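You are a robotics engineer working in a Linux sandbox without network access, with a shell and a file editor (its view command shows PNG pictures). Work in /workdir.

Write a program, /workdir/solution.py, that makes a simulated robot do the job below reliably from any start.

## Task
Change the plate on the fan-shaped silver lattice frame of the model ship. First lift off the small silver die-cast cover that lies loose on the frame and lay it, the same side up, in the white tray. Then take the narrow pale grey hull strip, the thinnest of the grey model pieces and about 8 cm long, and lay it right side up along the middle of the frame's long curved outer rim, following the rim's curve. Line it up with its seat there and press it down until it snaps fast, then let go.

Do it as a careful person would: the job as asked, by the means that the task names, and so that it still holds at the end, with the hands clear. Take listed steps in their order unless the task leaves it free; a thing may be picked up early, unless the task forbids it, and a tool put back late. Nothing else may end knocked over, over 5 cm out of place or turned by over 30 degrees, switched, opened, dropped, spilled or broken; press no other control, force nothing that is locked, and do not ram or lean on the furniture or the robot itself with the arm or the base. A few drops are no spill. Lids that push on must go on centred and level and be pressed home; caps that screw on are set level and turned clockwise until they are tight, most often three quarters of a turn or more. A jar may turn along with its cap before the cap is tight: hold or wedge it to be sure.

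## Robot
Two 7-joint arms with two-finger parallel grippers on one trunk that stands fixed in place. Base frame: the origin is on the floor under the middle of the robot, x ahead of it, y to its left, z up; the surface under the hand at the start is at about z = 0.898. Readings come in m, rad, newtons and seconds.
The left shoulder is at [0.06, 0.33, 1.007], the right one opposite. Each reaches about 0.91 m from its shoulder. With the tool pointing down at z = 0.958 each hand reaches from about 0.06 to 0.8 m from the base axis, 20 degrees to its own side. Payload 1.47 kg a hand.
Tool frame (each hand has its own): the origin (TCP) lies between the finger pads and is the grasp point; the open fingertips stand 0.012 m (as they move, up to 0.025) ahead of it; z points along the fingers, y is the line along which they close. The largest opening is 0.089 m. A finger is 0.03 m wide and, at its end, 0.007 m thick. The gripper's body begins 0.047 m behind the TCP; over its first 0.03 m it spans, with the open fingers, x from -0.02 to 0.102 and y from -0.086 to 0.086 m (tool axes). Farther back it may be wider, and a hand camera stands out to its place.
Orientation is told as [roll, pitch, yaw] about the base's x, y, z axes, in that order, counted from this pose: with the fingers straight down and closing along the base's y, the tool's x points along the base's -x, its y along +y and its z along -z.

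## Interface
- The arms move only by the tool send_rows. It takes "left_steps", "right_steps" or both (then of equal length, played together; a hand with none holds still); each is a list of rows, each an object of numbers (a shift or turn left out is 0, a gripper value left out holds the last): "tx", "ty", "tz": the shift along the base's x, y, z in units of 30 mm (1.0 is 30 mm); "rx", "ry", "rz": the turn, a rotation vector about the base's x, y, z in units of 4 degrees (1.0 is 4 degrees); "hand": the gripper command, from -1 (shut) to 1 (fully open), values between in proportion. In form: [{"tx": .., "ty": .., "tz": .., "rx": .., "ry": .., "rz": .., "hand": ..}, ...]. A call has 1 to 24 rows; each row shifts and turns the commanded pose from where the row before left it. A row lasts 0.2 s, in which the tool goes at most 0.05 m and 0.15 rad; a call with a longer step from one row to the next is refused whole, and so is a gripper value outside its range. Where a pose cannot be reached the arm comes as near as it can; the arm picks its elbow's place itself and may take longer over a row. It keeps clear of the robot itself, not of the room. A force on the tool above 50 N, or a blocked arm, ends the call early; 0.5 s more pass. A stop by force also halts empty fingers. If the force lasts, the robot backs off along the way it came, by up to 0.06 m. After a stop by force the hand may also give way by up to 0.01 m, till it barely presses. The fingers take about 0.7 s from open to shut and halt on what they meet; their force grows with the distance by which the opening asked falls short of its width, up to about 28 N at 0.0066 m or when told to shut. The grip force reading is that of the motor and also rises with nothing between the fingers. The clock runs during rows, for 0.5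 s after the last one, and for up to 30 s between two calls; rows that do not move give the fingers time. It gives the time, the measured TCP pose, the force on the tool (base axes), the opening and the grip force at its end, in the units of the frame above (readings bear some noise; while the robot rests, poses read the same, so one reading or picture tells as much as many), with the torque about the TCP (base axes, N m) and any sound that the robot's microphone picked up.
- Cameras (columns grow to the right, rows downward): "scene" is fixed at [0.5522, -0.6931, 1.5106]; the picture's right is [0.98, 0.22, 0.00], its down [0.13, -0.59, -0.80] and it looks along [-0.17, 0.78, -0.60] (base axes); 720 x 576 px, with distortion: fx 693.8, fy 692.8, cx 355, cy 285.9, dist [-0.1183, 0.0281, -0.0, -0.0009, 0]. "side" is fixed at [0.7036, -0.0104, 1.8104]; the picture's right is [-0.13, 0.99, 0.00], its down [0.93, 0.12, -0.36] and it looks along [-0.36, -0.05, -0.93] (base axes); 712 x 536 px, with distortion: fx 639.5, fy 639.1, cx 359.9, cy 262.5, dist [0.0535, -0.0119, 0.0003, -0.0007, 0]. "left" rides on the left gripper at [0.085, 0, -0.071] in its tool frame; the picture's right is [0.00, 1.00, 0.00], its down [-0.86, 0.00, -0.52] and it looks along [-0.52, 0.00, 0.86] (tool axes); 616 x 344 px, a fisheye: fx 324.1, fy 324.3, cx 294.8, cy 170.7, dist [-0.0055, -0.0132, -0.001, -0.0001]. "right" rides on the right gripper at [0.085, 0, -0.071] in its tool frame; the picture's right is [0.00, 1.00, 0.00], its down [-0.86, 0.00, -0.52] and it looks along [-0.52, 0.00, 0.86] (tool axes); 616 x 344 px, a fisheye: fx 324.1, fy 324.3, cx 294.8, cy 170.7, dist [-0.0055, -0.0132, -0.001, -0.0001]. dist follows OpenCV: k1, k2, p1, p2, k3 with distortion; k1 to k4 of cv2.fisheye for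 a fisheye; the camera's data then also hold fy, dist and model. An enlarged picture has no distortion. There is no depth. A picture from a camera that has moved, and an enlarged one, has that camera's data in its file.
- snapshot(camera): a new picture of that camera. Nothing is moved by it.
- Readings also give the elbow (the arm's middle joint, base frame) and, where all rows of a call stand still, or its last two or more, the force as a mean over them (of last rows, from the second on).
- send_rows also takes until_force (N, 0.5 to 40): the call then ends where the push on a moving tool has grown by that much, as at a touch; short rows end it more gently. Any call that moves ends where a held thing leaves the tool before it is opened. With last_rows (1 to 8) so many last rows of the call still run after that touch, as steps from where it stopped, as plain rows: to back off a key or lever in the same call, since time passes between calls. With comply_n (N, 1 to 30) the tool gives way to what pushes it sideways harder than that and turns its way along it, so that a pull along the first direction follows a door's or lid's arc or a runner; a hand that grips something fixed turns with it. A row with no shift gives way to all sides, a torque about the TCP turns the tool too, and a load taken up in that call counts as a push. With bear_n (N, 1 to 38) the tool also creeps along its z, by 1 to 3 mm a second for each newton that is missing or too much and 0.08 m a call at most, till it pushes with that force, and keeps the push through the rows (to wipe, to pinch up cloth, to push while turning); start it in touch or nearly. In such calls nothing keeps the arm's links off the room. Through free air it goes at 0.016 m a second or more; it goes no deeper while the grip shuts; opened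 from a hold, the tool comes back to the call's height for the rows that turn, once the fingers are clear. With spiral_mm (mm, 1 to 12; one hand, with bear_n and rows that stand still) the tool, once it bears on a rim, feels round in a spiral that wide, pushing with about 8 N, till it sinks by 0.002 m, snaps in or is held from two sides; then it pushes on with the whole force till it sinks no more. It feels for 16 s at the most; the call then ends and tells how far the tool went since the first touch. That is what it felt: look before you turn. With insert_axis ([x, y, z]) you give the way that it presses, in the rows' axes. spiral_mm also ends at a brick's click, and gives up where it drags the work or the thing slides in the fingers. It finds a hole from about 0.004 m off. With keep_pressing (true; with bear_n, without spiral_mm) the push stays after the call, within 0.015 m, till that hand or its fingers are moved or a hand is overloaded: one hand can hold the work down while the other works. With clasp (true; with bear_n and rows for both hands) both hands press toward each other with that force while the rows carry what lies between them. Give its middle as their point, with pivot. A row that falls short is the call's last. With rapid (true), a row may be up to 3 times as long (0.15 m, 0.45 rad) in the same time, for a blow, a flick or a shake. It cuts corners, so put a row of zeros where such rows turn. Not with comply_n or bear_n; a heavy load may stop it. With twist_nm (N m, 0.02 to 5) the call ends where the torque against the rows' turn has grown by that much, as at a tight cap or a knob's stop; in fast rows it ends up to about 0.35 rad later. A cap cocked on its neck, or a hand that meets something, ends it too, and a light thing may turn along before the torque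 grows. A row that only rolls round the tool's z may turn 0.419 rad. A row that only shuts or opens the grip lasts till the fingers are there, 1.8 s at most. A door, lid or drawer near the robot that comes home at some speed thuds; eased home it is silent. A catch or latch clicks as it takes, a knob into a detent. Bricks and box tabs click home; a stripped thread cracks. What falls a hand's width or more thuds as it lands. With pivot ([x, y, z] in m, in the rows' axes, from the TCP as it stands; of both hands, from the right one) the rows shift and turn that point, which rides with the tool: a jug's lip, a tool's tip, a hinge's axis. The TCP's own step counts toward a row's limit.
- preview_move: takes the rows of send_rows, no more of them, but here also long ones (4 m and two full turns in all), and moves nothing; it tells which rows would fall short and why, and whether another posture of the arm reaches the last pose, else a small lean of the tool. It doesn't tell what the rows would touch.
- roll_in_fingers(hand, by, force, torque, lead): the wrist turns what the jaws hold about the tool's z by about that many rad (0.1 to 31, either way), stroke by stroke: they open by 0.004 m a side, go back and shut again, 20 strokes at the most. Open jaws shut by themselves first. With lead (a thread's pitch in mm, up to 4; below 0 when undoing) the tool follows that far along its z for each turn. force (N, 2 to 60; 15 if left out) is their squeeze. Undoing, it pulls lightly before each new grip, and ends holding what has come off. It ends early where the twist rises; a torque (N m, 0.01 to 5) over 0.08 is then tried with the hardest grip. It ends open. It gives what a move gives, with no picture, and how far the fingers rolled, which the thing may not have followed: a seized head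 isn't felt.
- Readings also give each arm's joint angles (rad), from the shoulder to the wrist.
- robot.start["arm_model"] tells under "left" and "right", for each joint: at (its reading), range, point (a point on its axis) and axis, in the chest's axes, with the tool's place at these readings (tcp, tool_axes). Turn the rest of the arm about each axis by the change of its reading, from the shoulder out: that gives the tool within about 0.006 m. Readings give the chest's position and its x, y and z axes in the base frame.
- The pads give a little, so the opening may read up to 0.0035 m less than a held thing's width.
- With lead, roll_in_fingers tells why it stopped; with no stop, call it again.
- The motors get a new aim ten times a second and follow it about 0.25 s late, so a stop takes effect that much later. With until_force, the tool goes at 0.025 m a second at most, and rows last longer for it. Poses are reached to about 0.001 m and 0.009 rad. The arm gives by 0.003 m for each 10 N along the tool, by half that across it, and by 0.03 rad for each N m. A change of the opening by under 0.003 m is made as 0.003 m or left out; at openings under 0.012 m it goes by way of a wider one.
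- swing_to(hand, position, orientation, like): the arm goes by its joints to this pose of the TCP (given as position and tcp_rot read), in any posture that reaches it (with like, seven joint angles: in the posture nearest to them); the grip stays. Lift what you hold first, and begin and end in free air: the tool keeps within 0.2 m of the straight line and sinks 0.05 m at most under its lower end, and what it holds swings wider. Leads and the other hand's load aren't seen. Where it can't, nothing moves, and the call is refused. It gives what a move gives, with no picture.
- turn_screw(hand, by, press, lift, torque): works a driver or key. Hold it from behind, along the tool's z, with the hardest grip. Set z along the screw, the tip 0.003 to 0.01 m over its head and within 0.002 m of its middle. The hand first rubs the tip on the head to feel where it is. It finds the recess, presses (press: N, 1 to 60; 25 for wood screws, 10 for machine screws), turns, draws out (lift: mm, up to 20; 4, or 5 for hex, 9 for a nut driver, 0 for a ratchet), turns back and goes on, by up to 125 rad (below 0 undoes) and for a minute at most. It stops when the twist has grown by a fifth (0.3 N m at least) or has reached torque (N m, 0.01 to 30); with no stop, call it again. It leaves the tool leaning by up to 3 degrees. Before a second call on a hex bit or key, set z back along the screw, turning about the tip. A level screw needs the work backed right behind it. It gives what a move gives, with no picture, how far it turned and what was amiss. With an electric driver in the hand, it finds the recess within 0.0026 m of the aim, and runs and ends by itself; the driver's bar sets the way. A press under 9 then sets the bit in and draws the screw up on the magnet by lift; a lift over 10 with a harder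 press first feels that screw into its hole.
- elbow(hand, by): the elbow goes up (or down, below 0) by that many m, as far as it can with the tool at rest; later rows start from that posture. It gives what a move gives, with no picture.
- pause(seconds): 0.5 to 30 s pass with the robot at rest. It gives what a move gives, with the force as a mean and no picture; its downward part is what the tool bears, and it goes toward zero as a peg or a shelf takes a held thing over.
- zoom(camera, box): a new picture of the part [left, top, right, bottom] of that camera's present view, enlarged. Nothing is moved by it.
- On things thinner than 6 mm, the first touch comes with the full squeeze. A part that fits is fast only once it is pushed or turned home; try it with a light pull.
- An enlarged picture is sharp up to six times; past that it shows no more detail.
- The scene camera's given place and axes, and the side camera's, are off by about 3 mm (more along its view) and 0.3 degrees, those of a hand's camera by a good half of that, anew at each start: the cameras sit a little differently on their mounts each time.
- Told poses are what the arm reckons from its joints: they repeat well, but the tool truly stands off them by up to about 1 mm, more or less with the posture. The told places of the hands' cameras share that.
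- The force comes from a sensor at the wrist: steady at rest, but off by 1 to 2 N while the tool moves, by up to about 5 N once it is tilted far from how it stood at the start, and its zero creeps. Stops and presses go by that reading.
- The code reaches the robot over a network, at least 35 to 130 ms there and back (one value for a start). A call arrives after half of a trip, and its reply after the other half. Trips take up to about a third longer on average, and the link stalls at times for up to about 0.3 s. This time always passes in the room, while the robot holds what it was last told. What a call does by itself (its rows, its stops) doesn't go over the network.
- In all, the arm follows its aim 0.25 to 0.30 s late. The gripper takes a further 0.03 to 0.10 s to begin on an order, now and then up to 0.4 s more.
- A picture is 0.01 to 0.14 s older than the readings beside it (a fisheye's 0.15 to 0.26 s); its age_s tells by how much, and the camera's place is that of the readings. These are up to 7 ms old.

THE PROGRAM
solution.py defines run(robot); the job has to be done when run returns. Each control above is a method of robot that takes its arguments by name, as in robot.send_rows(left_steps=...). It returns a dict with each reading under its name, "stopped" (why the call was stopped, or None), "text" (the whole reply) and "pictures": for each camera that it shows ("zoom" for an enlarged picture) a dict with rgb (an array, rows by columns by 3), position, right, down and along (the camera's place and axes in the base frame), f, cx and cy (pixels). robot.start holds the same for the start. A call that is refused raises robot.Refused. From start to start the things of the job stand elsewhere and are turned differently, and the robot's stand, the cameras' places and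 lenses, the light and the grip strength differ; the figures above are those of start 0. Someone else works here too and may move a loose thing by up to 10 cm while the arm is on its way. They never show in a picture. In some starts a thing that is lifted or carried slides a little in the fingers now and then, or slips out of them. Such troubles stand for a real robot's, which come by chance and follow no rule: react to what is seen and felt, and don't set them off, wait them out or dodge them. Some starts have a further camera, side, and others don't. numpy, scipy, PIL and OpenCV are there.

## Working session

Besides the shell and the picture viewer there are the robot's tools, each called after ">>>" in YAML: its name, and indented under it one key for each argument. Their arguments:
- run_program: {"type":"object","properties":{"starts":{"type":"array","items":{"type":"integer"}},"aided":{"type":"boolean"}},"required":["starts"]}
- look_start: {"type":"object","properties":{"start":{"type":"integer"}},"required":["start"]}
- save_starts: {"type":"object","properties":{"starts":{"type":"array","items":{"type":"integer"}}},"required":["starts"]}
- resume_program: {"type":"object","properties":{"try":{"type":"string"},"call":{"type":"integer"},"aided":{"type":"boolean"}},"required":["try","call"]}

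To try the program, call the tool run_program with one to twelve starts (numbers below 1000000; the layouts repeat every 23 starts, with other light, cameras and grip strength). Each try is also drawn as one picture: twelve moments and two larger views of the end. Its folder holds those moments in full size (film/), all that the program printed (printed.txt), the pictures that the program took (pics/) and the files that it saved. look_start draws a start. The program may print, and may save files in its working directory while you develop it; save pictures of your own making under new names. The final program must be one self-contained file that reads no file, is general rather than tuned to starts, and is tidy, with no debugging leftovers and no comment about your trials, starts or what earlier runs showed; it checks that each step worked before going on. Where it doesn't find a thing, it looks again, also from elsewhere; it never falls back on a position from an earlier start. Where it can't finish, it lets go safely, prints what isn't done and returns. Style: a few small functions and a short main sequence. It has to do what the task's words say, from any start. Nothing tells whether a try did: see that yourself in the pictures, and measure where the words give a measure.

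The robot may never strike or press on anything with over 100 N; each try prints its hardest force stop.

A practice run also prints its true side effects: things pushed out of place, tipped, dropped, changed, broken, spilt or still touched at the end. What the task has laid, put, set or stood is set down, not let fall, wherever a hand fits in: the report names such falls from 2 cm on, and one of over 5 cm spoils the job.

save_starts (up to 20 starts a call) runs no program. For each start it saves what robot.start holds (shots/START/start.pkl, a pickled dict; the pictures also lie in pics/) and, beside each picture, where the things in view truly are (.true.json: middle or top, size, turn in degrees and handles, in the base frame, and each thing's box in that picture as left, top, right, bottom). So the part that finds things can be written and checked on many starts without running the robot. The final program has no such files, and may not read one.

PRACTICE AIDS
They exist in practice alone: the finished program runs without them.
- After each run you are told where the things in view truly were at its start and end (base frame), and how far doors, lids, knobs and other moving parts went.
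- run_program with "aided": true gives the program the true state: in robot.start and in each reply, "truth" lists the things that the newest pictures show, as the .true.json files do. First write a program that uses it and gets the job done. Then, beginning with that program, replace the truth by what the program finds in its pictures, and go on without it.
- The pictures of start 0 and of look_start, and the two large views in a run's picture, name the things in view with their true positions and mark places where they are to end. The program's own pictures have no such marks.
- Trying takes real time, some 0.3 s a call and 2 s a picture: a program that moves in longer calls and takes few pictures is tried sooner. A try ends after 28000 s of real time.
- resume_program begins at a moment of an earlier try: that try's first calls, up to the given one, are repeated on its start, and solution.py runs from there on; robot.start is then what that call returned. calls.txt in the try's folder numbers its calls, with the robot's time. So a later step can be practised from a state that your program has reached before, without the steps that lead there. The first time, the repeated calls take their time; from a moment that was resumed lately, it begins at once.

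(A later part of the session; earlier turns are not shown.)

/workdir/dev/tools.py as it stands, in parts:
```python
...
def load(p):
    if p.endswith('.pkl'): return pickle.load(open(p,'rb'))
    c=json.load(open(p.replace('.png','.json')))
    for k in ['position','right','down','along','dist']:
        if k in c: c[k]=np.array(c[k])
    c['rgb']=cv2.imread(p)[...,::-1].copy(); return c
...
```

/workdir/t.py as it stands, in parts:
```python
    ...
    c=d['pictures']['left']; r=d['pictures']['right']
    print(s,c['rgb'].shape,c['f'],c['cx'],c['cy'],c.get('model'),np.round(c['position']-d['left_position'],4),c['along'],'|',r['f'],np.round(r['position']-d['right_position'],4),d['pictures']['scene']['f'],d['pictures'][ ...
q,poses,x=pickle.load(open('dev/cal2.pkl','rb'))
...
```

View /workdir/m1.png

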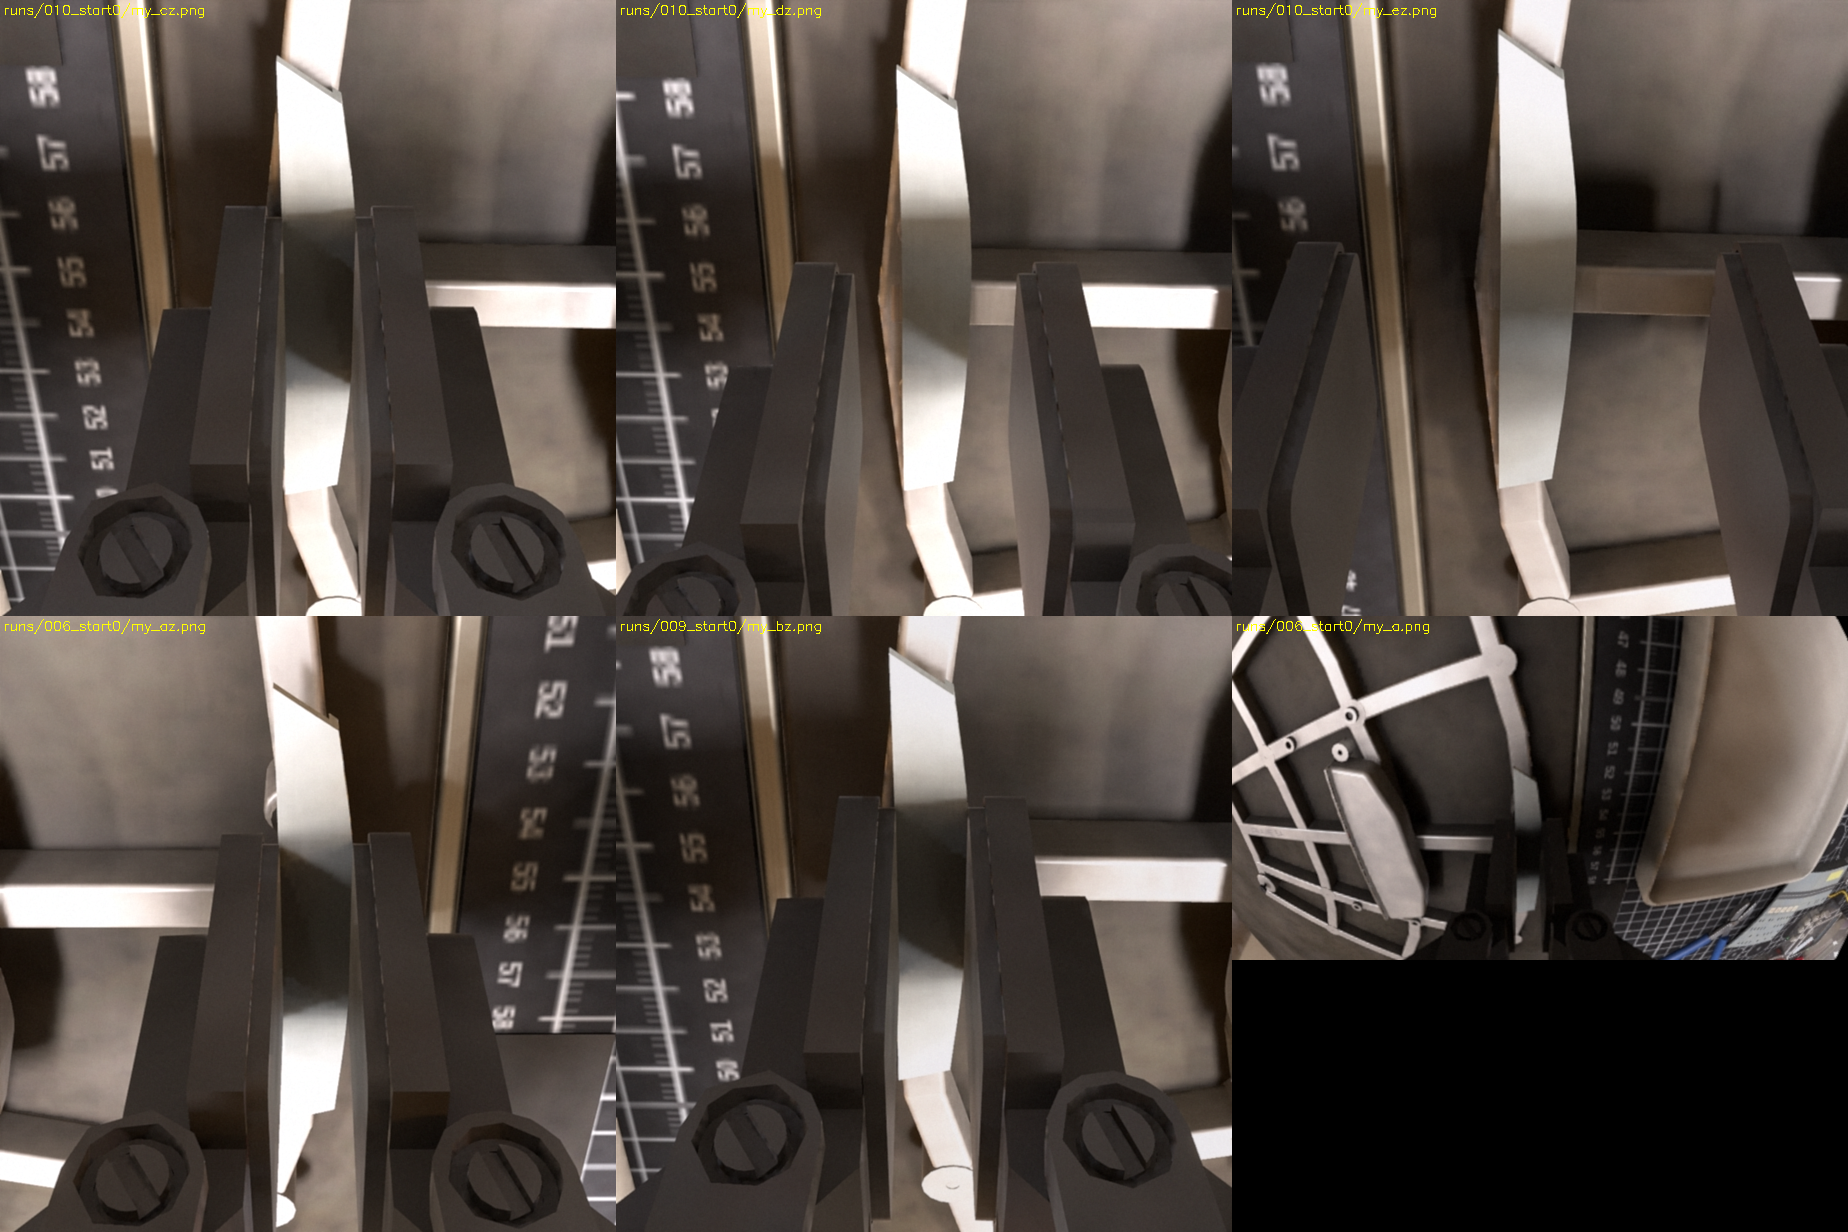

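```bash
mkdir -p /workdir/src && cd /workdir && cat > src/a_vision.py <<'E'
"""Moves the die-cast cover from the ship frame into the tray, then snaps the hull strip onto the rim.

Lengths are in metres and angles in radians, except for the outlines, which are in millimetres.
A pose is a 4 x 4 matrix in the base frame; the origin of each thing lies on its top face.
"""
import cv2
import numpy as np
from scipy.ndimage import gaussian_filter1d, map_coordinates, maximum_filter
from scipy.spatial.transform import Rotation

MM = 0.001
TABLE_Z = 0.898
WORK_CENTRE, WORK_RADIUS = (0.5, 0.0), 0.45


# ---------------------------------------------------------------- poses

def pose_at(position, yaw=0.0):
    pose = np.eye(4)
    pose[:3, :3] = Rotation.from_euler("z", yaw).as_matrix()
    pose[:3, 3] = position
    return pose


def yaw_of(pose):
    return np.arctan2(pose[1, 0], pose[0, 0])


def wrap(angle, around=0.0):
    return (angle - around + np.pi) % (2 * np.pi) - np.pi + around


def distance(a, b):
    """The horizontal distance between two poses."""
    return np.linalg.norm(a[:2, 3] - b[:2, 3])


HALF_TURN = pose_at((0, 0, 0), np.pi)


# ---------------------------------------------------------------- shapes

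class Shape:
    """A thing's top face: counter-clockwise polygons, and points with outward normals along their edges."""

    def __init__(self, name, polygons, height, cell, spacing):
        self.name, self.height, self.cell = name, height * MM, cell * MM
        polygons = [np.array(p, np.float32) for p in polygons]
        edges = []
        for polygon in polygons:
            for a, b in zip(polygon, np.roll(polygon, -1, axis=0)):
                count = max(1, round(np.linalg.norm(b - a) / spacing))
                normal = np.array([b[1] - a[1], a[0] - b[0]]) / np.linalg.norm(b - a)
                for share in (np.arange(count) + 0.5) / count:
                    point = a + share * (b - a)
                    outside = tuple(map(float, point + 3 * normal))
                    if all(cv2.pointPolygonTest(p, outside, True) < -2.5 for p in polygons):
                        edges.append([*point * MM, 0, *normal, 0])
        self.points, self.normals = np.hsplit(np.array(edges), 2)
        self.polygons = [p * MM for p in polygons]


def bar(a, b, width):
    side = np.array([b[1] - a[1], a[0] - b[0]]) / np.linalg.norm(b - a) * width / 2
    return [a + side, b + side, b - side, a - side]


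def lattice():
    """The frame's spokes and arcs; the origin is the middle of the outer rim, x points outward."""
    radii, arc_widths = (114.4, 169.1, 224.0, 278.8), (6.4, 6.5, 6.8, 6.9)

    def node(radius, degrees):
        return radius * np.array([np.cos(np.radians(degrees)), np.sin(np.radians(degrees))]) - (radii[-1], 0)

    spokes = [bar(node(radii[0], a), node(radii[-1], a), 7.5) for a in range(-30, 31, 15)]
    return spokes + [bar(node(r, a), node(r, a + 10), width)
                     for r, width in zip(radii, arc_widths) for a in range(-30, 30, 10)]


FRAME = Shape("frame", lattice(), height=9.5, cell=3, spacing=3)
TRAY = Shape("tray", [[(60, -72), (60, 72), (52, 80), (-52, 80), (-60, 72), (-60, -72), (-52, -80), (52, -80)]],
             height=22, cell=4, spacing=4)
COVER = Shape("cover", [[(-12.3, -44), (8.2, -40), (12.7, -20), (10.7, 20), (3.2, 39.5), (-12.3, 43)]],
              height=19.5, cell=2, spacing=1.5)
STRIP = Shape("strip", [[(3.7, -40.25), (3.43, -30.6), (3.18, -22.6), (2.95, -12.7), (2.83, -2.7), (2.76, 7.2),
                         (2.64, 17.2), (2.49, 25.1), (2.29, 33.85), (-5.54, 31.65), (-5.87, 26.1), (-6.2, 21.1),
                         (-6.53, 15.2), (-6.72, 9.2), (-6.8, 3.2), (-6.8, -2.7), (-6.69, -8.7), (-6.39, -14.7),
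                         (-5.93, -19.7), (-5.26, -24.6), (-4.51, -29.6), (-3.73, -34.6)]],
              height=3.3, cell=1.5, spacing=0.7)


# ---------------------------------------------------------------- seeing

def project(picture, points):
    """The pixels (column, row) at which points of the base frame appear."""
    rays = (points - picture["position"]) @ np.array([picture[k] for k in ("right", "down", "along")]).T
    a, b = np.moveaxis(rays[..., :2] / np.maximum(rays[..., 2:], 1e-6), -1, 0)
    k, r2 = picture.get("dist"), a * a + b * b
    if picture.get("model") == "fisheye":
        angle = np.arctan(np.sqrt(r2))
        scale = angle * np.polyval([*k[::-1], 1], angle ** 2) / np.sqrt(r2 + 1e-18)
        a, b = a * scale, b * scale
    elif k is not None:
        scale = np.polyval([k[4], k[1], k[0], 1], np.minimum(r2, 2))
        a, b = (a * scale + 2 * k[2] * a * b + k[3] * (r2 + 2 * a * a),
                b * scale + 2 * k[3] * a * b + k[2] * (r2 + 2 * b * b))
    return np.stack([picture["cx"] + picture["f"] * a, picture["cy"] + picture.get("fy", picture["f"]) * b], -1)


def brightness(picture, points):
    """The grey values at which points of the base frame appear; NaN outside the picture."""
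    if "grey" not in picture:
        picture["grey"] = picture["rgb"].mean(axis=2)
    pixels = project(picture, points)
    return map_coordinates(picture["grey"], [pixels[..., 1], pixels[..., 0]], order=1, cval=np.nan)


def edge_offsets(picture, points, normals, reach, blur):
    """How far along each normal the picture turns from bright to dark, and where it does so clearly."""
    steps = np.linspace(-reach, reach, 41)
    step, row = steps[1] - steps[0], np.arange(len(points))
    profiles = brightness(picture, points[:, None] + steps[:, None] * normals[:, None])
    seen, profiles = np.isfinite(profiles).all(axis=1), np.nan_to_num(profiles)
    slopes = -gaussian_filter1d(profiles, max(1.2, blur / step), axis=1, order=1, mode="nearest")
    peak = slopes[:, 1:-1].argmax(axis=1) + 1
    before, at, after = (slopes[row, peak + i] for i in (-1, 0, 1))
    offsets = steps[peak] + step * np.clip(0.5 * (before - after) / (before - 2 * at + after - 1e-9), -1, 1)
    inner, outer = (profiles[row, np.clip(peak + i, 0, 40)] for i in (-8, 8))
    return offsets, seen & (inner - outer > 4 + 0.1 * inner), seen


def fit(picture, shape, guess, reach, lift=0.01 * MM, tilt=1e-4):
    """Fits the shape's outline to the picture's edges within reach of a guessed pose.

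    lift and tilt tell how unsure the guess's height and slope are. Returns the pose and the share
    of the outline in view that lies on edges.
    """
    pose, moved = guess.copy(), np.zeros(6)
    prior = np.diag(1 / np.array([0.05, 0.05, lift, tilt, tilt, 1.0]) ** 2)
    pixel = np.linalg.norm(guess[:3, 3] - picture["position"]) / picture["f"]
    finest = max(1.0 * MM, 2.5 * pixel)
    for span in np.geomspace(max(reach, finest), finest, 7):
        arms, normals, up = shape.points @ pose[:3, :3].T, shape.normals @ pose[:3, :3].T, pose[:3, 2]
        offsets, clear, seen = edge_offsets(picture, arms + pose[:3, 3], normals, span, 0.7 * pixel)
        rays = arms + pose[:3, 3] - picture["position"]
        gains = normals - np.outer((normals * rays).sum(axis=1) / (rays @ up), up)
        jacobian, change = np.hstack([gains, np.cross(arms, gains)]), np.zeros(6)
        for tolerance in np.geomspace(span, span / 7, 8):
            weights = clear / (1 + ((offsets - jacobian @ change) / tolerance) ** 2) / (0.5 * span) ** 2
            change = np.linalg.solve(jacobian.T * weights @ jacobian + prior,
                                     jacobian.T @ (weights * offsets) - prior @ moved)
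        moved += change
        pose[:3, 3] += change[:3]
        pose[:3, :3] = Rotation.from_rotvec(change[3:]).as_matrix() @ pose[:3, :3]
    on_edge = clear & (np.abs(offsets - jacobian @ change) < 0.3 * finest)
    return pose, on_edge.sum() / max(seen.sum(), 0.5 * len(seen))


def candidates(picture, shape, z, centre, radius, count=4):
    """The poses near centre where a top view of the picture looks most like the shape, with their likeness."""
    axis = np.arange(-radius, radius, shape.cell)
    grid = np.stack(np.broadcast_arrays(centre[0] + axis, centre[1] + axis[:, None], z), axis=-1)
    view = brightness(picture, grid)
    if np.isnan(view).all():
        return []
    view = np.nan_to_num(view, nan=np.nanpercentile(view, 30))
    view = (view + 3 * (np.indices(view.shape).sum(axis=0) % 2)).astype(np.float32)
    best, best_yaw = np.zeros_like(view), np.zeros_like(view)
    for yaw in np.radians(np.arange(0, 360, 4)):
        corners = [p @ pose_at((0, 0, 0), yaw)[:2, :2].T / shape.cell for p in shape.polygons]
        low = np.floor(np.vstack(corners).min(axis=0)).astype(int) - 4
        size = np.ceil(np.vstack(corners).max(axis=0)).astype(int) + 5 - low
        template = np.zeros(4 * size[::-1], np.uint8)
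        for polygon in corners:
            cv2.fillPoly(template, [np.round(4 * (polygon - low) + 1.5).astype(np.int32)], 255)
        template = cv2.resize(template, tuple(size), interpolation=cv2.INTER_AREA).astype(np.float32)
        match = cv2.matchTemplate(view, template, cv2.TM_CCOEFF_NORMED)
        match = cv2.warpAffine(match, np.c_[np.eye(2), -low], view.shape)
        best_yaw[match > best], best = yaw, np.maximum(best, match)
    peaks = np.argwhere((best == maximum_filter(best, 11)) & (best > 0.3))
    peaks = sorted(map(tuple, peaks), key=lambda peak: -best[peak])[:count]
    return [(pose_at(grid[peak], best_yaw[peak]), best[peak]) for peak in peaks]
E
cat > dev/t_search.py <<'E'
import sys,pickle,json,glob,time
exec(open('/workdir/src/a_vision.py').read())
print([len(s.points) for s in (FRAME,TRAY,COVER,STRIP)])
NAMES={'frame':('metal ship frame',(0.0895,0)),'tray':('parts tray',(0,0)),'cover':('die-cast hull cover',(0,0)),'strip':('narrow hull strip',(0.0015,0.0027))}
for shape in [globals()[a] for a in sys.argv[1].split(',')]:
  for n in range(12):
    s=pickle.load(open(f'/workdir/shots/{n}/start.pkl','rb')); T={}
    for f in glob.glob(f'/workdir/shots/{n}/pics/*.true.json'):
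        j=json.load(open(f))
        for t in (j if isinstance(j,list) else j.get('things',j)): T[t['name']]=t
    nm,off=NAMES[shape.name]; true=np.array(T[nm]['centre'][:2])+off
    for cn,pic in s['pictures'].items():
        t0=time.time(); out=[]
        for p,l in candidates(pic,shape,TABLE_Z+shape.height,WORK_CENTRE,WORK_RADIUS):
            q,sh=fit(pic,shape,p,3*shape.cell)
            e=(q[:2,3]-true)*1000
            out.append(('*(%4.1f %4.1f %4.0f) '%(*e,np.degrees(yaw_of(q))) if np.hypot(*e)<15 else '')+'%.2f/%.2f'%(l,sh))
        print(shape.name,n,cn.ljust(5),' | '.join(out),'%.1fs'%(time.time()-t0))
E
python3 dev/t_search.py FRAME,STRIP
```

```text
[906, 136, 138, 225]
frame 0 scene *( 0.9 -0.5    0) 0.77/0.86 | 0.65/0.64 | 0.61/0.62 | 0.54/0.48 0.9s
frame 0 right *( 1.0  1.4   -0) 0.76/0.50 | 0.60/0.48 | 0.57/0.44 | 0.53/0.38 0.5s
frame 0 left  *(-1.2 -2.1    0) 0.80/0.59 | 0.61/0.43 | 0.58/0.53 | 0.54/0.34 0.7s
frame 0 side  *(-0.5  0.6    0) 0.84/0.90 | 0.65/0.67 | 0.58/0.68 | 0.57/0.50 0.6s
frame 1 scene *( 4.8 -1.2   -0) 0.83/0.69 | 0.65/0.53 | 0.60/0.52 | 0.54/0.43 0.6s
frame 1 right *(-4.2 -3.1   -0) 0.76/0.76 | 0.60/0.56 | 0.59/0.54 | 0.49/0.44 0.7s
frame 1 left  *(-1.9  3.1   -0) 0.84/0.88 | 0.68/0.62 | 0.64/0.78 | 0.54/0.47 0.6s
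frame 1 side  *( 0.7 -3.4   -0) 0.88/0.89 | 0.68/0.68 | 0.62/0.68 | 0.56/0.50 0.6s
frame 2 scene *(11.0  4.8   -0) 0.71/0.66 | 0.59/0.52 | 0.47/0.41 | 0.47/0.53 1.2s
frame 2 right *(-4.3  3.4    0) 0.81/0.89 | 0.65/0.64 | 0.56/0.63 | 0.55/0.48 1.1s
frame 2 left  *(-0.0 -0.1   -0) 0.77/0.85 | 0.67/0.59 | 0.58/0.50 | 0.50/0.81 1.2s
frame 2 side  *(-3.2 -0.6    0) 0.83/0.90 | 0.68/0.68 | 0.57/0.68 | 0.57/0.50 0.8s
frame 3 scene *(-0.8 -8.1    0) 0.80/0.79 | 0.64/0.60 | 0.54/0.49 | 0.53/0.60 1.1s
frame 3 right *(-4.5 -4.2   -0) 0.80/0.80 | 0.66/0.60 | 0.60/0.59 | 0.53/0.47 1.4s
frame 3 left  *(-3.4 -0.4   -0) 0.82/0.88 | 0.68/0.63 | 0.58/0.64 | 0.55/0.48 1.0s
frame 3 side  *( 2.7  1.3    0) 0.86/0.89 | 0.68/0.68 | 0.56/0.68 | 0.53/0.50 0.7s
frame 4 scene *( 2.0  4.5   -0) 0.73/0.65 | 0.60/0.49 | 0.57/0.53 | 0.52/0.43 0.8s
frame 4 right *(-0.1 -0.7   -0) 0.77/0.86 | 0.65/0.61 | 0.57/0.62 | 0.55/0.49 0.6s
frame 4 left  *(-0.9 -4.8   -0) 0.78/0.52 | 0.64/0.44 | 0.58/0.38 | 0.56/0.49 0.7s
frame 4 side  *( 2.5 -2.5   -0) 0.82/0.91 | 0.62/0.69 | 0.56/0.69 | 0.55/0.50 0.8s
frame 5 scene *(-2.5 -0.4   -0) 0.78/0.76 | 0.59/0.57 | 0.58/0.59 | 0.50/0.46 0.7s
frame 5 right *(-4.8 -1.8   -0) 0.81/0.86 | 0.64/0.62 | 0.59/0.62 | 0.52/0.47 0.6s
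frame 5 left  *(-1.8 -3.3   -0) 0.80/0.81 | 0.66/0.59 | 0.59/0.62 | 0.52/0.46 0.6s
frame 5 side  *(-3.0 -1.5    0) 0.86/0.89 | 0.68/0.68 | 0.59/0.68 | 0.56/0.50 0.6s
frame 6 scene *( 6.4  2.8   -0) 0.73/0.84 | 0.65/0.61 | 0.55/0.63 | 0.52/0.46 0.7s
frame 6 right *(-5.5 -0.1    0) 0.75/0.75 | 0.64/0.56 | 0.56/0.58 | 0.49/0.41 0.6s
frame 6 left  *(-1.9  0.5   -0) 0.80/0.73 | 0.63/0.57 | 0.54/0.58 | 0.49/0.40 0.7s
frame 6 side  0.30/0.06 | 0.30/0.56 0.5s
frame 7 scene *(-4.1 -4.6    0) 0.77/0.90 | 0.63/0.69 | 0.61/0.69 | 0.51/0.51 0.7s
frame 7 right *(-0.2  1.9    0) 0.59/0.78 | 0.49/0.60 | 0.48/0.60 | 0.37/0.55 0.6s
frame 7 left  *(-1.8 -0.5   -0) 0.63/0.85 | 0.55/0.72 | 0.48/0.73 | 0.45/0.71 0.7s
frame 7 side  *(-0.8  0.1    0) 0.89/0.90 | 0.61/0.67 | 0.61/0.67 | 0.52/0.49 0.8s
frame 8 scene 0.75/0.82 | 0.64/0.61 | 0.61/0.62 | 0.55/0.47 0.9s
frame 8 right *(-2.3  0.5    0) 0.83/0.88 | 0.65/0.64 | 0.62/0.64 | 0.57/0.54 0.8s
frame 8 left  *(-4.7  2.4   -0) 0.83/0.84 | 0.64/0.62 | 0.62/0.62 | 0.55/0.50 1.4s
frame 8 side  *( 5.3  1.3   -0) 0.84/0.90 | 0.66/0.69 | 0.64/0.69 | 0.54/0.49 0.7s
frame 9 scene *( 1.8 -2.2    0) 0.78/0.89 | 0.66/0.69 | 0.57/0.49 | 0.51/0.69 0.6s
frame 9 right *(-3.9  3.2   -0) 0.79/0.85 | 0.64/0.60 | 0.56/0.60 | 0.54/0.47 1.0s
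frame 9 left  *(-2.4 -0.6   -0) 0.76/0.80 | 0.64/0.58 | 0.54/0.59 | 0.52/0.44 0.7s
frame 9 side  *(-0.2  1.4    0) 0.83/0.90 | 0.66/0.69 | 0.58/0.68 | 0.55/0.50 0.6s
frame 10 scene *( 4.8 -5.8   -0) 0.79/0.90 | 0.64/0.69 | 0.58/0.69 | 0.53/0.50 1.2s
frame 10 right *(-0.6  0.3   -0) 0.76/0.77 | 0.64/0.58 | 0.56/0.57 | 0.53/0.44 1.0s
frame 10 left  *(-2.3 -0.2   -0) 0.76/0.65 | 0.62/0.49 | 0.55/0.53 | 0.53/0.37 0.6s
frame 10 side  *( 0.3 -2.2   -0) 0.77/0.90 | 0.68/0.67 | 0.59/0.68 | 0.56/0.50 0.6s
frame 11 scene *(-0.0 -0.6    0) 0.80/0.87 | 0.65/0.65 | 0.55/0.67 | 0.54/0.49 0.6s
frame 11 right *(-6.5 -3.5   -0) 0.84/0.87 | 0.64/0.61 | 0.56/0.61 | 0.55/0.47 0.5s
frame 11 left  *(-1.6  4.4   -0) 0.73/0.46 | 0.65/0.36 | 0.59/0.56 | 0.57/0.29 0.5s
frame 11 side  *( 0.2 -2.1    0) 0.82/0.90 | 0.68/0.68 | 0.60/0.68 | 0.55/0.50 0.5s
strip 0 scene *( 1.7 -0.0   -0) 0.96/0.99 | 0.75/0.50 | 0.73/0.36 | 0.73/0.74 1.5s
strip 0 right *( 2.9 -1.1   -0) 0.97/1.00 | 0.78/0.57 | 0.77/0.60 | 0.77/0.50 1.1s
strip 0 left  *(-2.3  0.6    0) 0.98/0.99 | 0.79/0.75 | 0.79/0.59 | 0.78/0.44 1.1s
strip 0 side  *(-0.7  0.9    0) 0.97/1.00 | 0.73/0.44 | 0.73/0.52 | 0.72/0.66 1.5s
strip 1 scene *( 5.1  0.5   -0) 0.94/1.00 | 0.76/0.47 | 0.76/0.55 | 0.76/0.48 1.5s
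strip 1 right *(-3.2 -4.1   -1) 0.93/0.88 | 0.80/0.49 | 0.76/0.65 | 0.76/0.71 1.2s
strip 1 left  *(-1.4  2.4    0) 0.96/0.96 | 0.80/0.69 | 0.76/0.63 | 0.75/0.56 1.2s
strip 1 side  *( 1.1 -3.3   -0) 0.93/1.00 | 0.77/0.58 | 0.74/0.71 | 0.74/0.50 1.4s
strip 2 scene *( 9.1  0.7    0) 0.94/0.99 | 0.80/0.73 | 0.73/0.50 | 0.72/0.63 1.2s
strip 2 right *(-4.1  3.9   -0) 0.97/1.00 | 0.79/0.58 | 0.78/0.51 | 0.77/0.55 1.2s
strip 2 left  *( 0.9  1.2   -0) 0.97/0.96 | 0.78/0.62 | 0.75/0.65 | 0.75/0.67 1.3s
strip 2 side  *(-3.3 -3.9    1) 0.92/0.90 | 0.77/0.56 | 0.73/0.49 | 0.73/0.59 1.2s
strip 3 scene *(-0.8 -7.0   -0) 0.94/1.00 | 0.77/0.58 | 0.71/0.63 | 0.71/0.65 1.4s
strip 3 right *(-2.5 -1.7   -1) 0.94/0.81 | 0.80/0.56 | 0.77/0.64 | 0.76/0.70 1.2s
strip 3 left  *(-2.5  0.7   -0) 0.94/0.95 | 0.81/0.83 | 0.77/0.55 | 0.76/0.65 1.4s
strip 3 side  *( 2.4  1.9    0) 0.95/1.00 | 0.77/0.61 | 0.77/0.64 | 0.75/0.57 1.1s
strip 4 scene *( 3.2  8.3   -0) 0.96/1.00 | 0.75/0.48 | 0.73/0.45 | 0.72/0.44 1.4s
strip 4 right *( 0.5 -2.5    0) 0.98/1.00 | 0.79/0.39 | 0.77/0.55 | 0.75/0.41 1.1s
strip 4 left  *(-1.0 -0.1   -0) 0.97/0.98 | 0.78/0.67 | 0.76/0.60 | 0.76/0.48 0.9s
strip 4 side  *( 3.2 -2.6   -0) 0.96/1.00 | 0.71/0.56 | 0.71/0.55 | 0.71/0.49 1.0s
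strip 5 scene *(-2.9  1.7   -0) 0.95/1.00 | 0.74/0.32 | 0.72/0.49 | 0.72/0.64 1.3s
strip 5 right *(-3.3 -2.6   -0) 0.95/0.99 | 0.80/0.56 | 0.79/0.62 | 0.78/0.63 1.0s
strip 5 left  *(-1.3 -1.1    0) 0.97/0.98 | 0.81/0.76 | 0.79/0.72 | 0.77/0.53 1.3s
strip 5 side  *(-3.1 -0.9   -0) 0.94/1.00 | 0.78/0.64 | 0.78/0.60 | 0.76/0.62 1.4s
strip 6 scene *( 7.3  1.4    0) 0.94/1.00 | 0.78/0.53 | 0.70/0.64 | 0.70/0.65 1.0s
strip 6 right *(-5.0 -2.2    0) 0.96/0.99 | 0.80/0.53 | 0.74/0.64 | 0.73/0.61 0.7s
strip 6 left  *(-0.2 -1.2   -0) 0.95/0.96 | 0.80/0.83 | 0.77/0.55 | 0.75/0.68 0.7s
strip 6 side  *(-1.6  2.2   -0) 0.94/1.00 | 0.75/0.63 | 0.73/0.45 | 0.73/0.47 0.7s
strip 7 scene *(-4.7 -5.1    0) 0.97/1.00 | 0.77/0.63 | 0.75/0.56 | 0.73/0.74 0.6s
strip 7 right *(-0.2  2.8   -0) 0.98/0.99 | 0.75/0.35 | 0.74/0.43 | 0.72/0.39 0.7s
strip 7 left  *(-0.8 -0.5   -0) 0.97/1.00 | 0.78/0.58 | 0.76/0.60 | 0.75/0.60 0.6s
strip 7 side  *(-0.8 -0.3    0) 0.98/1.00 | 0.75/0.47 | 0.74/0.56 | 0.72/0.44 0.7s
strip 8 scene 0.95/1.00 | 0.76/0.40 | 0.73/0.88 | 0.72/0.61 0.6s
strip 8 right *(-2.2  2.3   -0) 0.98/1.00 | 0.78/0.56 | 0.77/0.49 | 0.76/0.62 0.6s
strip 8 left  *(-3.8  2.4   -0) 0.97/0.98 | 0.79/0.66 | 0.78/0.73 | 0.78/0.52 0.6s
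strip 8 side  *( 5.7  1.3   -0) 0.95/1.00 | 0.78/0.60 | 0.76/0.74 | 0.74/0.67 0.6s
strip 9 scene *( 1.1 -2.4   -0) 0.94/1.00 | 0.79/0.94 | 0.77/0.75 | 0.74/0.77 0.6s
strip 9 right *(-2.6  5.0   -0) 0.93/0.97 | 0.80/0.59 | 0.79/0.64 | 0.79/0.71 0.6s
strip 9 left  *(-0.6 -1.8   -0) 0.94/0.99 | 0.80/0.62 | 0.78/0.59 | 0.77/0.65 1.0s
strip 9 side  *(-0.3  1.0    0) 0.93/1.00 | 0.76/0.50 | 0.73/0.58 | 0.73/0.52 1.0s
strip 10 scene *( 5.6 -6.2   -0) 0.95/1.00 | 0.79/0.44 | 0.76/0.63 | 0.76/0.45 0.9s
strip 10 right *( 0.2 -0.4   -0) 0.96/0.99 | 0.76/0.51 | 0.76/0.47 | 0.75/0.42 0.9s
strip 10 left  *(-1.0 -2.4    0) 0.97/0.95 | 0.80/0.72 | 0.79/0.63 | 0.76/0.67 0.9s
strip 10 side  *( 0.9 -1.0   -0) 0.95/1.00 | 0.75/0.55 | 0.73/0.50 | 0.73/0.69 0.9s
strip 11 scene *(-0.5 -0.1    0) 0.96/1.00 | 0.76/0.63 | 0.74/0.57 | 0.74/0.83 0.9s
strip 11 right *(-6.1 -4.0   -0) 0.94/0.97 | 0.80/0.64 | 0.78/0.59 | 0.77/0.56 0.9s
strip 11 left  *(-0.8 -1.5   -0) 0.97/0.99 | 0.77/0.57 | 0.76/0.63 | 0.75/0.60 0.9s
strip 11 side  *( 0.2 -2.4   -0) 0.96/0.99 | 0.75/0.54 | 0.70/0.53 | 0.70/0.51 0.9s
```

```bash
cd /workdir && python3 dev/t_search.py TRAY,COVER
```

```text
[906, 136, 138, 225]Traceback (most recent call last):
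  File "/workdir/dev/t_search.py", line 11, in <module>
    nm,off=NAMES[shape.name]; true=np.array(T[nm]['centre'][:2])+off
                                            ~~~~~^^^^^^^^^^
KeyError: 'centre'
```

```bash
cd /workdir && sed -i "s/np.array(T\[nm\]\['centre'\]\[:2\])/np.array(T[nm].get('centre',T[nm].get('top'))[:2])/" dev/t_search.py && python3 -c "
import json
j=json.load(open('shots/0/pics/000_side.true.json'))
print([t for t in (j if isinstance(j,list) else j.get('things',j)) if 'tray' in t['name']])" && python3 dev/t_search.py TRAY,COVER
```

```text
[{'name': 'parts tray', 'top': [0.62, -0.05, 0.903], 'size': [0.144, 0.104], 'yaw': -90.0}]
[906, 136, 138, 225]
tray 0 scene *(-0.0  0.7   -0) 0.87/0.93 | 0.53/0.12 | 0.52/0.16 | 0.47/0.04 0.1s
tray 0 right *(-2.2  1.1   -0) 0.86/0.71 | 0.59/0.29 | 0.53/0.15 | 0.51/0.43 0.1s
tray 0 left  0.59/0.48 | 0.56/0.00 | 0.55/0.00 | 0.53/0.43 0.1s
tray 0 side  *(-1.1  0.6    0) 0.86/0.96 | 0.45/0.07 | 0.44/0.09 | 0.42/0.40 0.1s
tray 1 scene *( 4.7 -1.8   -0) 0.84/0.71 | 0.61/0.32 | 0.61/0.46 | 0.49/0.27 0.1s
tray 1 right 0.80/0.49 | 0.60/0.10 | 0.47/0.06 | 0.44/0.35 0.1s
tray 1 left  0.56/0.20 | 0.51/0.54 | 0.47/0.16 | 0.45/0.00 0.1s
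tray 1 side  *(-0.4 -3.5   -0) 0.88/0.96 | 0.62/0.26 | 0.52/0.27 | 0.49/0.27 0.1s
tray 2 scene *( 5.6  2.2    0) 0.82/0.76 | 0.66/0.42 | 0.59/0.55 | 0.59/0.17 0.1s
tray 2 right 0.75/0.33 | 0.53/0.03 | 0.50/0.14 | 0.50/0.18 0.1s
tray 2 left  0.79/0.37 | 0.54/0.42 | 0.47/0.14 | 0.46/0.19 0.1s
tray 2 side  *(-4.1 -0.6    0) 0.90/0.96 | 0.60/0.10 | 0.47/0.29 | 0.44/0.31 0.1s
tray 3 scene *(-0.8 -7.5    0) 0.86/0.92 | 0.56/0.28 | 0.56/0.27 | 0.55/0.26 0.1s
tray 3 right *(-2.8 -4.6   -1) 0.90/0.57 | 0.58/0.11 | 0.55/0.35 | 0.50/0.05 0.1s
tray 3 left  0.71/0.47 | 0.57/0.21 | 0.56/0.32 | 0.52/0.18 0.1s
tray 3 side  *( 1.9  1.7    0) 0.90/0.93 | 0.64/0.27 | 0.62/0.10 | 0.56/0.32 0.1s
tray 4 scene *( 3.6  4.2   -0) 0.87/0.86 | 0.57/0.12 | 0.45/0.44 | 0.45/0.05 0.1s
tray 4 right 0.65/0.42 | 0.49/0.11 | 0.43/0.30 | 0.41/0.20 0.1s
tray 4 left  *( 1.4 -2.4    0) 0.91/0.71 | 0.53/0.44 | 0.47/0.29 | 0.45/0.10 0.1s
tray 4 side  *( 1.4 -3.4   -0) 0.85/0.98 | 0.49/0.48 | 0.47/0.20 | 0.46/0.21 0.1s
tray 5 scene *(-2.6 -0.2   -0) 0.85/0.91 | 0.61/0.42 | 0.51/0.20 | 0.46/0.12 0.1s
tray 5 right 0.78/0.83 | 0.56/0.17 | 0.52/0.18 | 0.46/0.00 0.1s
tray 5 left  0.80/0.45 | 0.56/0.01 | 0.53/0.29 | 0.50/0.24 0.1s
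tray 5 side  *(-3.8 -1.3    0) 0.91/0.96 | 0.56/0.28 | 0.49/0.26 | 0.44/0.15 0.1s
tray 6 scene *( 3.8  1.4   -0) 0.83/0.98 | 0.54/0.24 | 0.50/0.32 | 0.41/0.15 0.1s
tray 6 right *(-6.2 -0.3    0) 0.84/0.79 | 0.52/0.35 | 0.51/0.03 | 0.45/0.22 0.1s
tray 6 left  0.65/0.26 | 0.58/0.37 | 0.52/0.00 | 0.52/0.16 0.1s
tray 6 side  *(-4.4  2.5   -0) 0.90/1.00 | 0.55/0.18 | 0.54/0.19 | 0.51/0.49 0.1s
tray 7 scene *(-5.6 -4.3    0) 0.83/0.98 | 0.51/0.02 | 0.46/0.19 | 0.40/0.37 0.1s
tray 7 right 0.50/0.25 | 0.48/0.42 | 0.45/0.28 | 0.44/0.25 0.1s
tray 7 left  0.61/0.00 | 0.53/0.56 | 0.51/0.36 | 0.51/0.22 0.1s
tray 7 side  *(-2.3  0.1    0) 0.91/0.98 | 0.58/0.24 | 0.48/0.38 | 0.40/0.26 0.1s
tray 8 scene *( 1.4 -13.9   -0) 0.85/0.90 | 0.62/0.40 | 0.55/0.15 | 0.45/0.16 0.1s
tray 8 right *(-1.6  0.7   -0) 0.91/0.87 | 0.54/0.13 | 0.52/0.00 | 0.49/0.00 0.1s
tray 8 left  0.72/0.54 | 0.53/0.01 | 0.53/0.30 | 0.51/0.38 0.1s
tray 8 side  *( 3.6  1.0   -0) 0.89/0.98 | 0.55/0.32 | 0.51/0.20 | 0.50/0.26 0.1s
tray 9 scene *( 0.7 -2.3    0) 0.85/0.96 | 0.64/0.45 | 0.59/0.47 | 0.50/0.10 0.1s
tray 9 right *(-1.8  2.9   -0) 0.90/0.56 | 0.59/0.13 | 0.45/0.38 | 0.45/0.17 0.1s
tray 9 left  0.56/0.19 | 0.54/0.17 | 0.54/0.43 | 0.53/0.00 0.1s
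tray 9 side  *(-1.6  1.2    0) 0.85/0.97 | 0.62/0.12 | 0.55/0.32 | 0.55/0.27 0.1s
tray 10 scene *( 3.6 -5.5   -0) 0.87/0.96 | 0.46/0.09 | 0.42/0.24 | 0.42/0.10 0.2s
tray 10 right *(-2.6 -0.4  180) 0.72/0.50 | 0.50/0.03 | 0.47/0.28 | 0.44/0.00 0.2s
tray 10 left  0.66/0.42 | 0.54/0.22 | 0.51/0.44 | 0.48/0.13 0.2s
tray 10 side  *( 0.2 -2.4   -0) 0.88/0.93 | 0.52/0.32 | 0.51/0.26 | 0.51/0.24 0.1s
tray 11 scene *(-0.2 -0.9    0) 0.87/0.95 | 0.49/0.24 | 0.48/0.26 | 0.47/0.44 0.1s
tray 11 right 0.74/0.60 | 0.53/0.13 | 0.53/0.25 | 0.52/0.18 0.1s
tray 11 left  0.63/0.41 | 0.57/0.45 | 0.46/0.15 | 0.45/0.19 0.1s
tray 11 side  *(-1.0 -2.4    0) 0.85/0.98 | 0.49/0.26 | 0.47/0.32 | 0.47/0.28 0.1s
cover 0 scene 0.78/0.43 | *( 0.4  1.0    0) 0.74/0.73 | 0.71/0.38 | 0.70/0.36 0.3s
cover 0 right *( 0.1  3.1    0) 0.84/0.90 | 0.80/0.33 | 0.79/0.33 | 0.78/0.43 0.3s
cover 0 left  *(-0.3 -2.0    0) 0.88/0.96 | 0.79/0.44 | 0.70/0.55 | 0.70/0.43 0.3s
cover 0 side  0.76/0.38 | *(-2.1  1.5    1) 0.76/0.57 | 0.70/0.41 | 0.65/0.56 0.5s
cover 1 scene *( 4.1 -1.0    0) 0.81/0.96 | 0.77/0.46 | 0.70/0.28 | 0.70/0.53 0.3s
cover 1 right *(-4.0 -1.8   -0) 0.86/0.87 | 0.83/0.60 | 0.78/0.42 | 0.73/0.52 0.3s
cover 1 left  *(-1.4  3.4    0) 0.82/0.91 | 0.79/0.51 | 0.76/0.32 | 0.72/0.54 0.3s
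cover 1 side  *(-0.7 -1.7    0) 0.82/0.66 | 0.79/0.38 | 0.73/0.52 | 0.69/0.54 0.3s
cover 2 scene *( 9.9  5.0    0) 0.84/0.86 | 0.76/0.57 | 0.74/0.51 | 0.73/0.24 0.3s
cover 2 right *(-5.1  4.8    0) 0.85/0.88 | 0.82/0.60 | 0.77/0.36 | 0.76/0.30 0.3s
cover 2 left  *(-0.2  0.3   -0) 0.83/0.95 | 0.78/0.37 | 0.77/0.52 | 0.73/0.59 0.3s
cover 2 side  *(-5.0  0.5    0) 0.83/0.88 | 0.80/0.73 | 0.73/0.42 | 0.68/0.25 0.3s
cover 3 scene *(-1.5 -7.3    1) 0.80/0.68 | 0.77/0.33 | 0.73/0.54 | 0.73/0.18 0.3s
cover 3 right *(-4.1 -2.8   -0) 0.89/0.89 | 0.80/0.58 | 0.74/0.33 | 0.71/0.38 0.3s
cover 3 left  *(-2.6  0.1   -0) 0.87/0.96 | 0.79/0.30 | 0.78/0.72 | 0.78/0.46 0.3s
cover 3 side  *( 1.3  2.8    0) 0.83/0.88 | 0.74/0.71 | 0.71/0.33 | 0.64/0.42 0.3s
cover 4 scene 0.75/0.54 | 0.74/0.36 | *( 1.4  6.5    0) 0.72/0.88 | 0.70/0.44 0.3s
cover 4 right *(-0.7  0.6   -0) 0.84/0.94 | 0.80/0.53 | 0.73/0.57 | 0.72/0.34 0.3s
cover 4 left  *(-0.5 -4.3   -0) 0.84/0.96 | 0.79/0.40 | 0.78/0.54 | 0.74/0.48 0.3s
cover 4 side  *( 1.5 -1.7   -0) 0.78/0.70 | 0.78/0.49 | 0.76/0.31 | 0.75/0.46 0.3s
cover 5 scene *(-2.9  1.4    0) 0.79/0.86 | 0.76/0.45 | 0.73/0.26 | 0.70/0.40 0.3s
cover 5 right *(-5.5 -0.3    1) 0.88/0.89 | 0.81/0.54 | 0.73/0.54 | 0.71/0.57 0.3s
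cover 5 left  *(-0.9 -2.7    0) 0.87/0.97 | 0.76/0.42 | 0.76/0.46 | 0.72/0.33 0.3s
cover 5 side  *(-4.5 -0.3    0) 0.85/0.93 | 0.71/0.51 | 0.71/0.45 | 0.67/0.67 0.3s
cover 6 scene *( 5.2  3.3    0) 0.78/0.47 | 0.77/0.56 | 0.74/0.24 | 0.69/0.33 0.3s
cover 6 right *(-5.4  0.9    0) 0.90/0.95 | 0.83/0.64 | 0.80/0.51 | 0.73/0.57 0.3s
cover 6 left  *(-1.9  0.9   -0) 0.85/0.96 | 0.79/0.37 | 0.77/0.48 | 0.75/0.50 0.3s
cover 6 side  *(-3.7  4.3    0) 0.83/0.94 | 0.82/0.72 | 0.72/0.69 | 0.69/0.70 0.3s
cover 7 scene *(-5.1 -1.9    3) 0.78/0.63 | 0.74/0.64 | 0.73/0.31 | 0.70/0.36 0.3s
cover 7 right *(-0.9  2.7   -1) 0.85/0.89 | 0.81/0.47 | 0.76/0.57 | 0.72/0.61 0.3s
cover 7 left  0.84/0.58 | 0.83/0.45 | *(-2.0  0.3    1) 0.81/0.87 | 0.79/0.56 0.4s
cover 7 side  *(-1.9  1.6    0) 0.84/0.92 | 0.82/0.59 | 0.76/0.25 | 0.74/0.61 0.3s
cover 8 scene *( 3.4 -13.9   -0) 0.83/0.87 | 0.75/0.52 | 0.72/0.41 | 0.71/0.47 0.3s
cover 8 right *(-2.6  1.8    0) 0.89/0.97 | 0.80/0.62 | 0.75/0.48 | 0.70/0.61 0.3s
cover 8 left  *(-5.0  3.4    0) 0.89/0.98 | 0.80/0.46 | 0.79/0.68 | 0.76/0.47 0.3s
cover 8 side  0.82/0.44 | *( 4.0  3.3    1) 0.81/0.62 | 0.75/0.66 | 0.75/0.46 0.3s
cover 9 scene *( 1.3 -1.4    1) 0.84/0.96 | 0.80/0.48 | 0.79/0.36 | 0.77/0.51 0.3s
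cover 9 right *(-3.9  4.2   -0) 0.90/0.88 | 0.86/0.46 | 0.85/0.55 | 0.82/0.58 0.3s
cover 9 left  *(-1.8 -0.1   -0) 0.84/0.91 | 0.74/0.49 | 0.71/0.50 | 0.70/0.38 0.3s
cover 9 side  *(-1.7  3.5    2) 0.81/0.64 | 0.78/0.73 | 0.76/0.35 | 0.72/0.30 0.3s
cover 10 scene *( 4.4 -3.9    0) 0.76/0.90 | 0.73/0.35 | 0.73/0.57 | 0.70/0.44 0.3s
cover 10 right *(-1.3  1.9    0) 0.86/0.93 | 0.81/0.38 | 0.79/0.52 | 0.77/0.38 0.3s
cover 10 left  *(-2.0  0.2    0) 0.85/0.87 | 0.77/0.43 | 0.74/0.42 | 0.72/0.34 0.3s
cover 10 side  *(-0.4 -0.2    2) 0.79/0.66 | 0.74/0.49 | 0.72/0.45 | 0.72/0.38 0.3s
cover 11 scene *(-0.4 -0.0    1) 0.84/0.95 | 0.76/0.30 | 0.75/0.37 | 0.74/0.26 0.3s
cover 11 right *(-7.3 -2.4   -1) 0.87/0.71 | 0.81/0.66 | 0.77/0.35 | 0.77/0.28 0.3s
cover 11 left  *(-2.4  5.0    0) 0.80/0.72 | 0.78/0.48 | 0.75/0.38 | 0.72/0.59 0.3s
cover 11 side  *(-1.4 -0.2    2) 0.83/0.72 | 0.79/0.41 | 0.75/0.31 | 0.66/0.40 0.3s
```

```bash
cd /workdir && python3 - <<'E'
import pickle
for n in (0,1,7):
    s=pickle.load(open(f'shots/{n}/start.pkl','rb'))
    print(s['chest position'],s['chest axes'])
print(s['arm_model']['left'])
print(s['text'][:1500])
E
ls runs/010_start0/pics; cat runs/010_start0/pics/*zoom*.json | head -40; grep -h "stopped" runs/0*/printed.txt | cut -c1-50,150-420 | head; cat runs/010_start0/calls.txt | cut -c1-200 | tail -22
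```

```text
[-0.0001, -0.0, 1.007] [[1.0, -0.0002, 0.0], [0.0002, 1.0, 0.0], [0.0, 0.0, 1.0]]
[0.0001, -0.0002, 1.007] [[1.0, -0.0002, 0.0], [0.0002, 1.0, 0.0], [0.0, 0.0, 1.0]]
[0.0001, 0.0, 1.0071] [[1.0, -0.0002, 0.0], [0.0002, 1.0, 0.0], [0.0, 0.0, 1.0]]
{'at': [0.68085, -0.25429, -0.06109, 1.70292, -0.01728, 1.69454, -2.52252], 'range': [[-3.05433, 3.05433], [-2.02458, 2.05949], [-3.05433, 3.05433], [-0.05236, 3.15905], [-3.05433, 3.05433], [-1.65806, 3.10669], [-3.05433, 3.05433]], 'point': [[0.06, 0.33, 0.0], [0.06, 0.33, 0.0], [0.0027, 0.3764, 0.2836], [0.0441, 0.347, 0.2968], [0.3139, 0.1559, 0.4153], [0.3139, 0.1559, 0.4153], [0.3757, 0.1121, 0.3181]], 'axis': [[0.0, 0.0, -1.0], [0.6294, 0.7771, 0.0], [0.1955, -0.1584, -0.9678], [0.5823, 0.8128, -0.0154], [-0.808, 0.5766, -0.1215], [0.5807, 0.8141, 0.0018], [0.0006, -0.0026, 1.0]], 'slides': [False, False, False, False, False, False, False], 'tcp': [0.3756, 0.1125, 0.1683], 'tool_axes': [[-1.0, 0.0005, 0.0006], [0.0005, 1.0, 0.0026], [-0.0006, 0.0026, -1.0]]}
clock: 0.0
left_position: [0.3756, 0.1125, 1.1754]
left_tcp_rot: [0.002, 0.0, 0.0]
left_contact_force: [0.0, 0.0, 0.0]
left_ft_torque: [0.0, 0.0, 0.0]
left_opening: 0.0888
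left_grip_force: 0.0
left_joint angles: [0.681, -0.255, -0.061, 1.703, -0.017, 1.695, -2.522]
left_elbow: [0.044, 0.347, 1.3039]
right_position: [0.3605, -0.2895, 1.123]
right_tcp_rot: [0.002, -0.001, 0.002]
right_contact_force: [0.0, 0.0, 0.0]
right_ft_torque: [0.0, 0.0, 0.0]
right_opening: 0.0888
right_grip_force: 0.0
right_joint angles: [1.314, -0.864, -0.658, 2.072, -0.496, 1.785, -2.41]
right_elbow: [0.041, -0.527, 1.2291]
chest position: [0.0001, 0.0, 1.0071]
chest axes: [[1.0, -0.0002, 0.0], [0.0002, 1.0, 0.0], [0.0, 0.0, 1.0]]
031_left.json
031_left.png
032_zoom.json
032_zoom.png
036_left.json
036_left.png
037_zoom.json
037_zoom.png
049_left.json
049_left.png
050_zoom.json
050_zoom.png
051_scene.json
051_scene.png
052_zoom.json
052_zoom.png
{"position": [0.5069, -0.1886, 1.0044], "right": [-0.9998, -0.0165, -0.0063], "down": [-0.0175, 0.8579, 0.5136], "along": [-0.0031, 0.5136, -0.858], "f": 918.5, "cx": 313.8, "cy": 115.3, "age_s": 0.247}{"position": [0.5071, -0.1886, 1.0164], "right": [-0.9998, -0.0166, -0.0063], "down": [-0.0174, 0.858, 0.5134], "along": [-0.0032, 0.5134, -0.8582], "f": 932.2, "cx": 313.9, "cy": 170.8, "age_s": 0.241}{"position": [0.5088, -0.1856, 1.007], "right": [-0.9999, -0.0165, -0.0043], "down": [-0.0163, 0.8584, 0.5127], "along": [-0.0048, 0.5127, -0.8585], "f": 926.0, "cx": 300.6, "cy": 143.2, "age_s": 0.238}{"position": [0.5522, -0.6931, 1.5106], "right": [0.9762, 0.2169, 0.0], "down": [0.1311, -0.5903, -0.7965], "along": [-0.1728, 0.7775, -0.6046], "f": 4110.0, "cx": -52.8, "cy": -345.1, "age_s": 0.103}dict_keys(['stopped', 'text', 'clock', 'left_positeft_joint angles', 'left_elbow', 'right_position', 'right_tcp_rot', 'right_contact_force', 'right_ft_torque', 'right_opening', 'right_grip_force', 'right_joint angles', 'right_elbow', "left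 joints allow a turn about the tool's z of", 'chest position', 'chest axes', 'trut
STOP stopped in row 12 (left hand): the force on tg as the tool got
touch t 9.8 p [0.3496, 0.228, 0.9211] rot [-0.005, hand): the force on the tool changed by as much as was asked; the commanded pose now lies on the row's line, as far along as the tool got {'stopped in row 12 (left hand)': "the force on the tool changed by as much as was asked; the commanded pose now lies on the row's l
STOP stopped in row 10 (left hand): the force on tg as the tool got
touch t 15.6 p [0.3491, 0.2276, 0.9226] rot [0.003eft hand): the force on the tool changed by as much as was asked; the commanded pose now lies on the row's line, as far along as the tool got {'stopped in row 10 (left hand)': "the force on the tool changed by as much as was asked; the commanded pose now lies on the row'
STOP stopped in row 9 (left hand): the force on th as the tool got
touch t 21.1 p [0.3485, 0.228, 0.9231] rot [0.002,t hand): the force on the tool changed by as much as was asked; the commanded pose now lies on the row's line, as far along as the tool got {'stopped in row 9 (left hand)': "the force on the tool changed by as much as was asked; the commanded pose now lies on the row's l
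STOP stopped in row 9 (left hand): the force on th as the tool got
touch t 26.4 p [0.3495, 0.228, 0.9232] rot [0.0, -hand): the force on the tool changed by as much as was asked; the commanded pose now lies on the row's line, as far along as the tool got {'stopped in row 9 (left hand)': "the force on the tool changed by as much as was asked; the commanded pose now lies on the row's lin
STOP stopped in row 9 (left hand): the force on th as the tool got
20 22.8 s zoom
21 23.7 s send_rows
22 29.6 s send_rows
23 29.7 s snapshot
24 29.8 s zoom
25 30.7 s send_rows
26 31.8 s send_rows
27 32.6 s send_rows
28 32.8 s snapshot
29 33.0 s zoom
30 34.1 s send_rows
31 34.9 s send_rows
32 38.2 s send_rows
33 40.4 s send_rows
34 42.7 s send_rows
35 45.0 s send_rows
36 47.2 s send_rows
37 48.6 s send_rows
38 48.7 s snapshot
39 48.9 s zoom
40 49.0 s snapshot
41 49.2 s zoom
```

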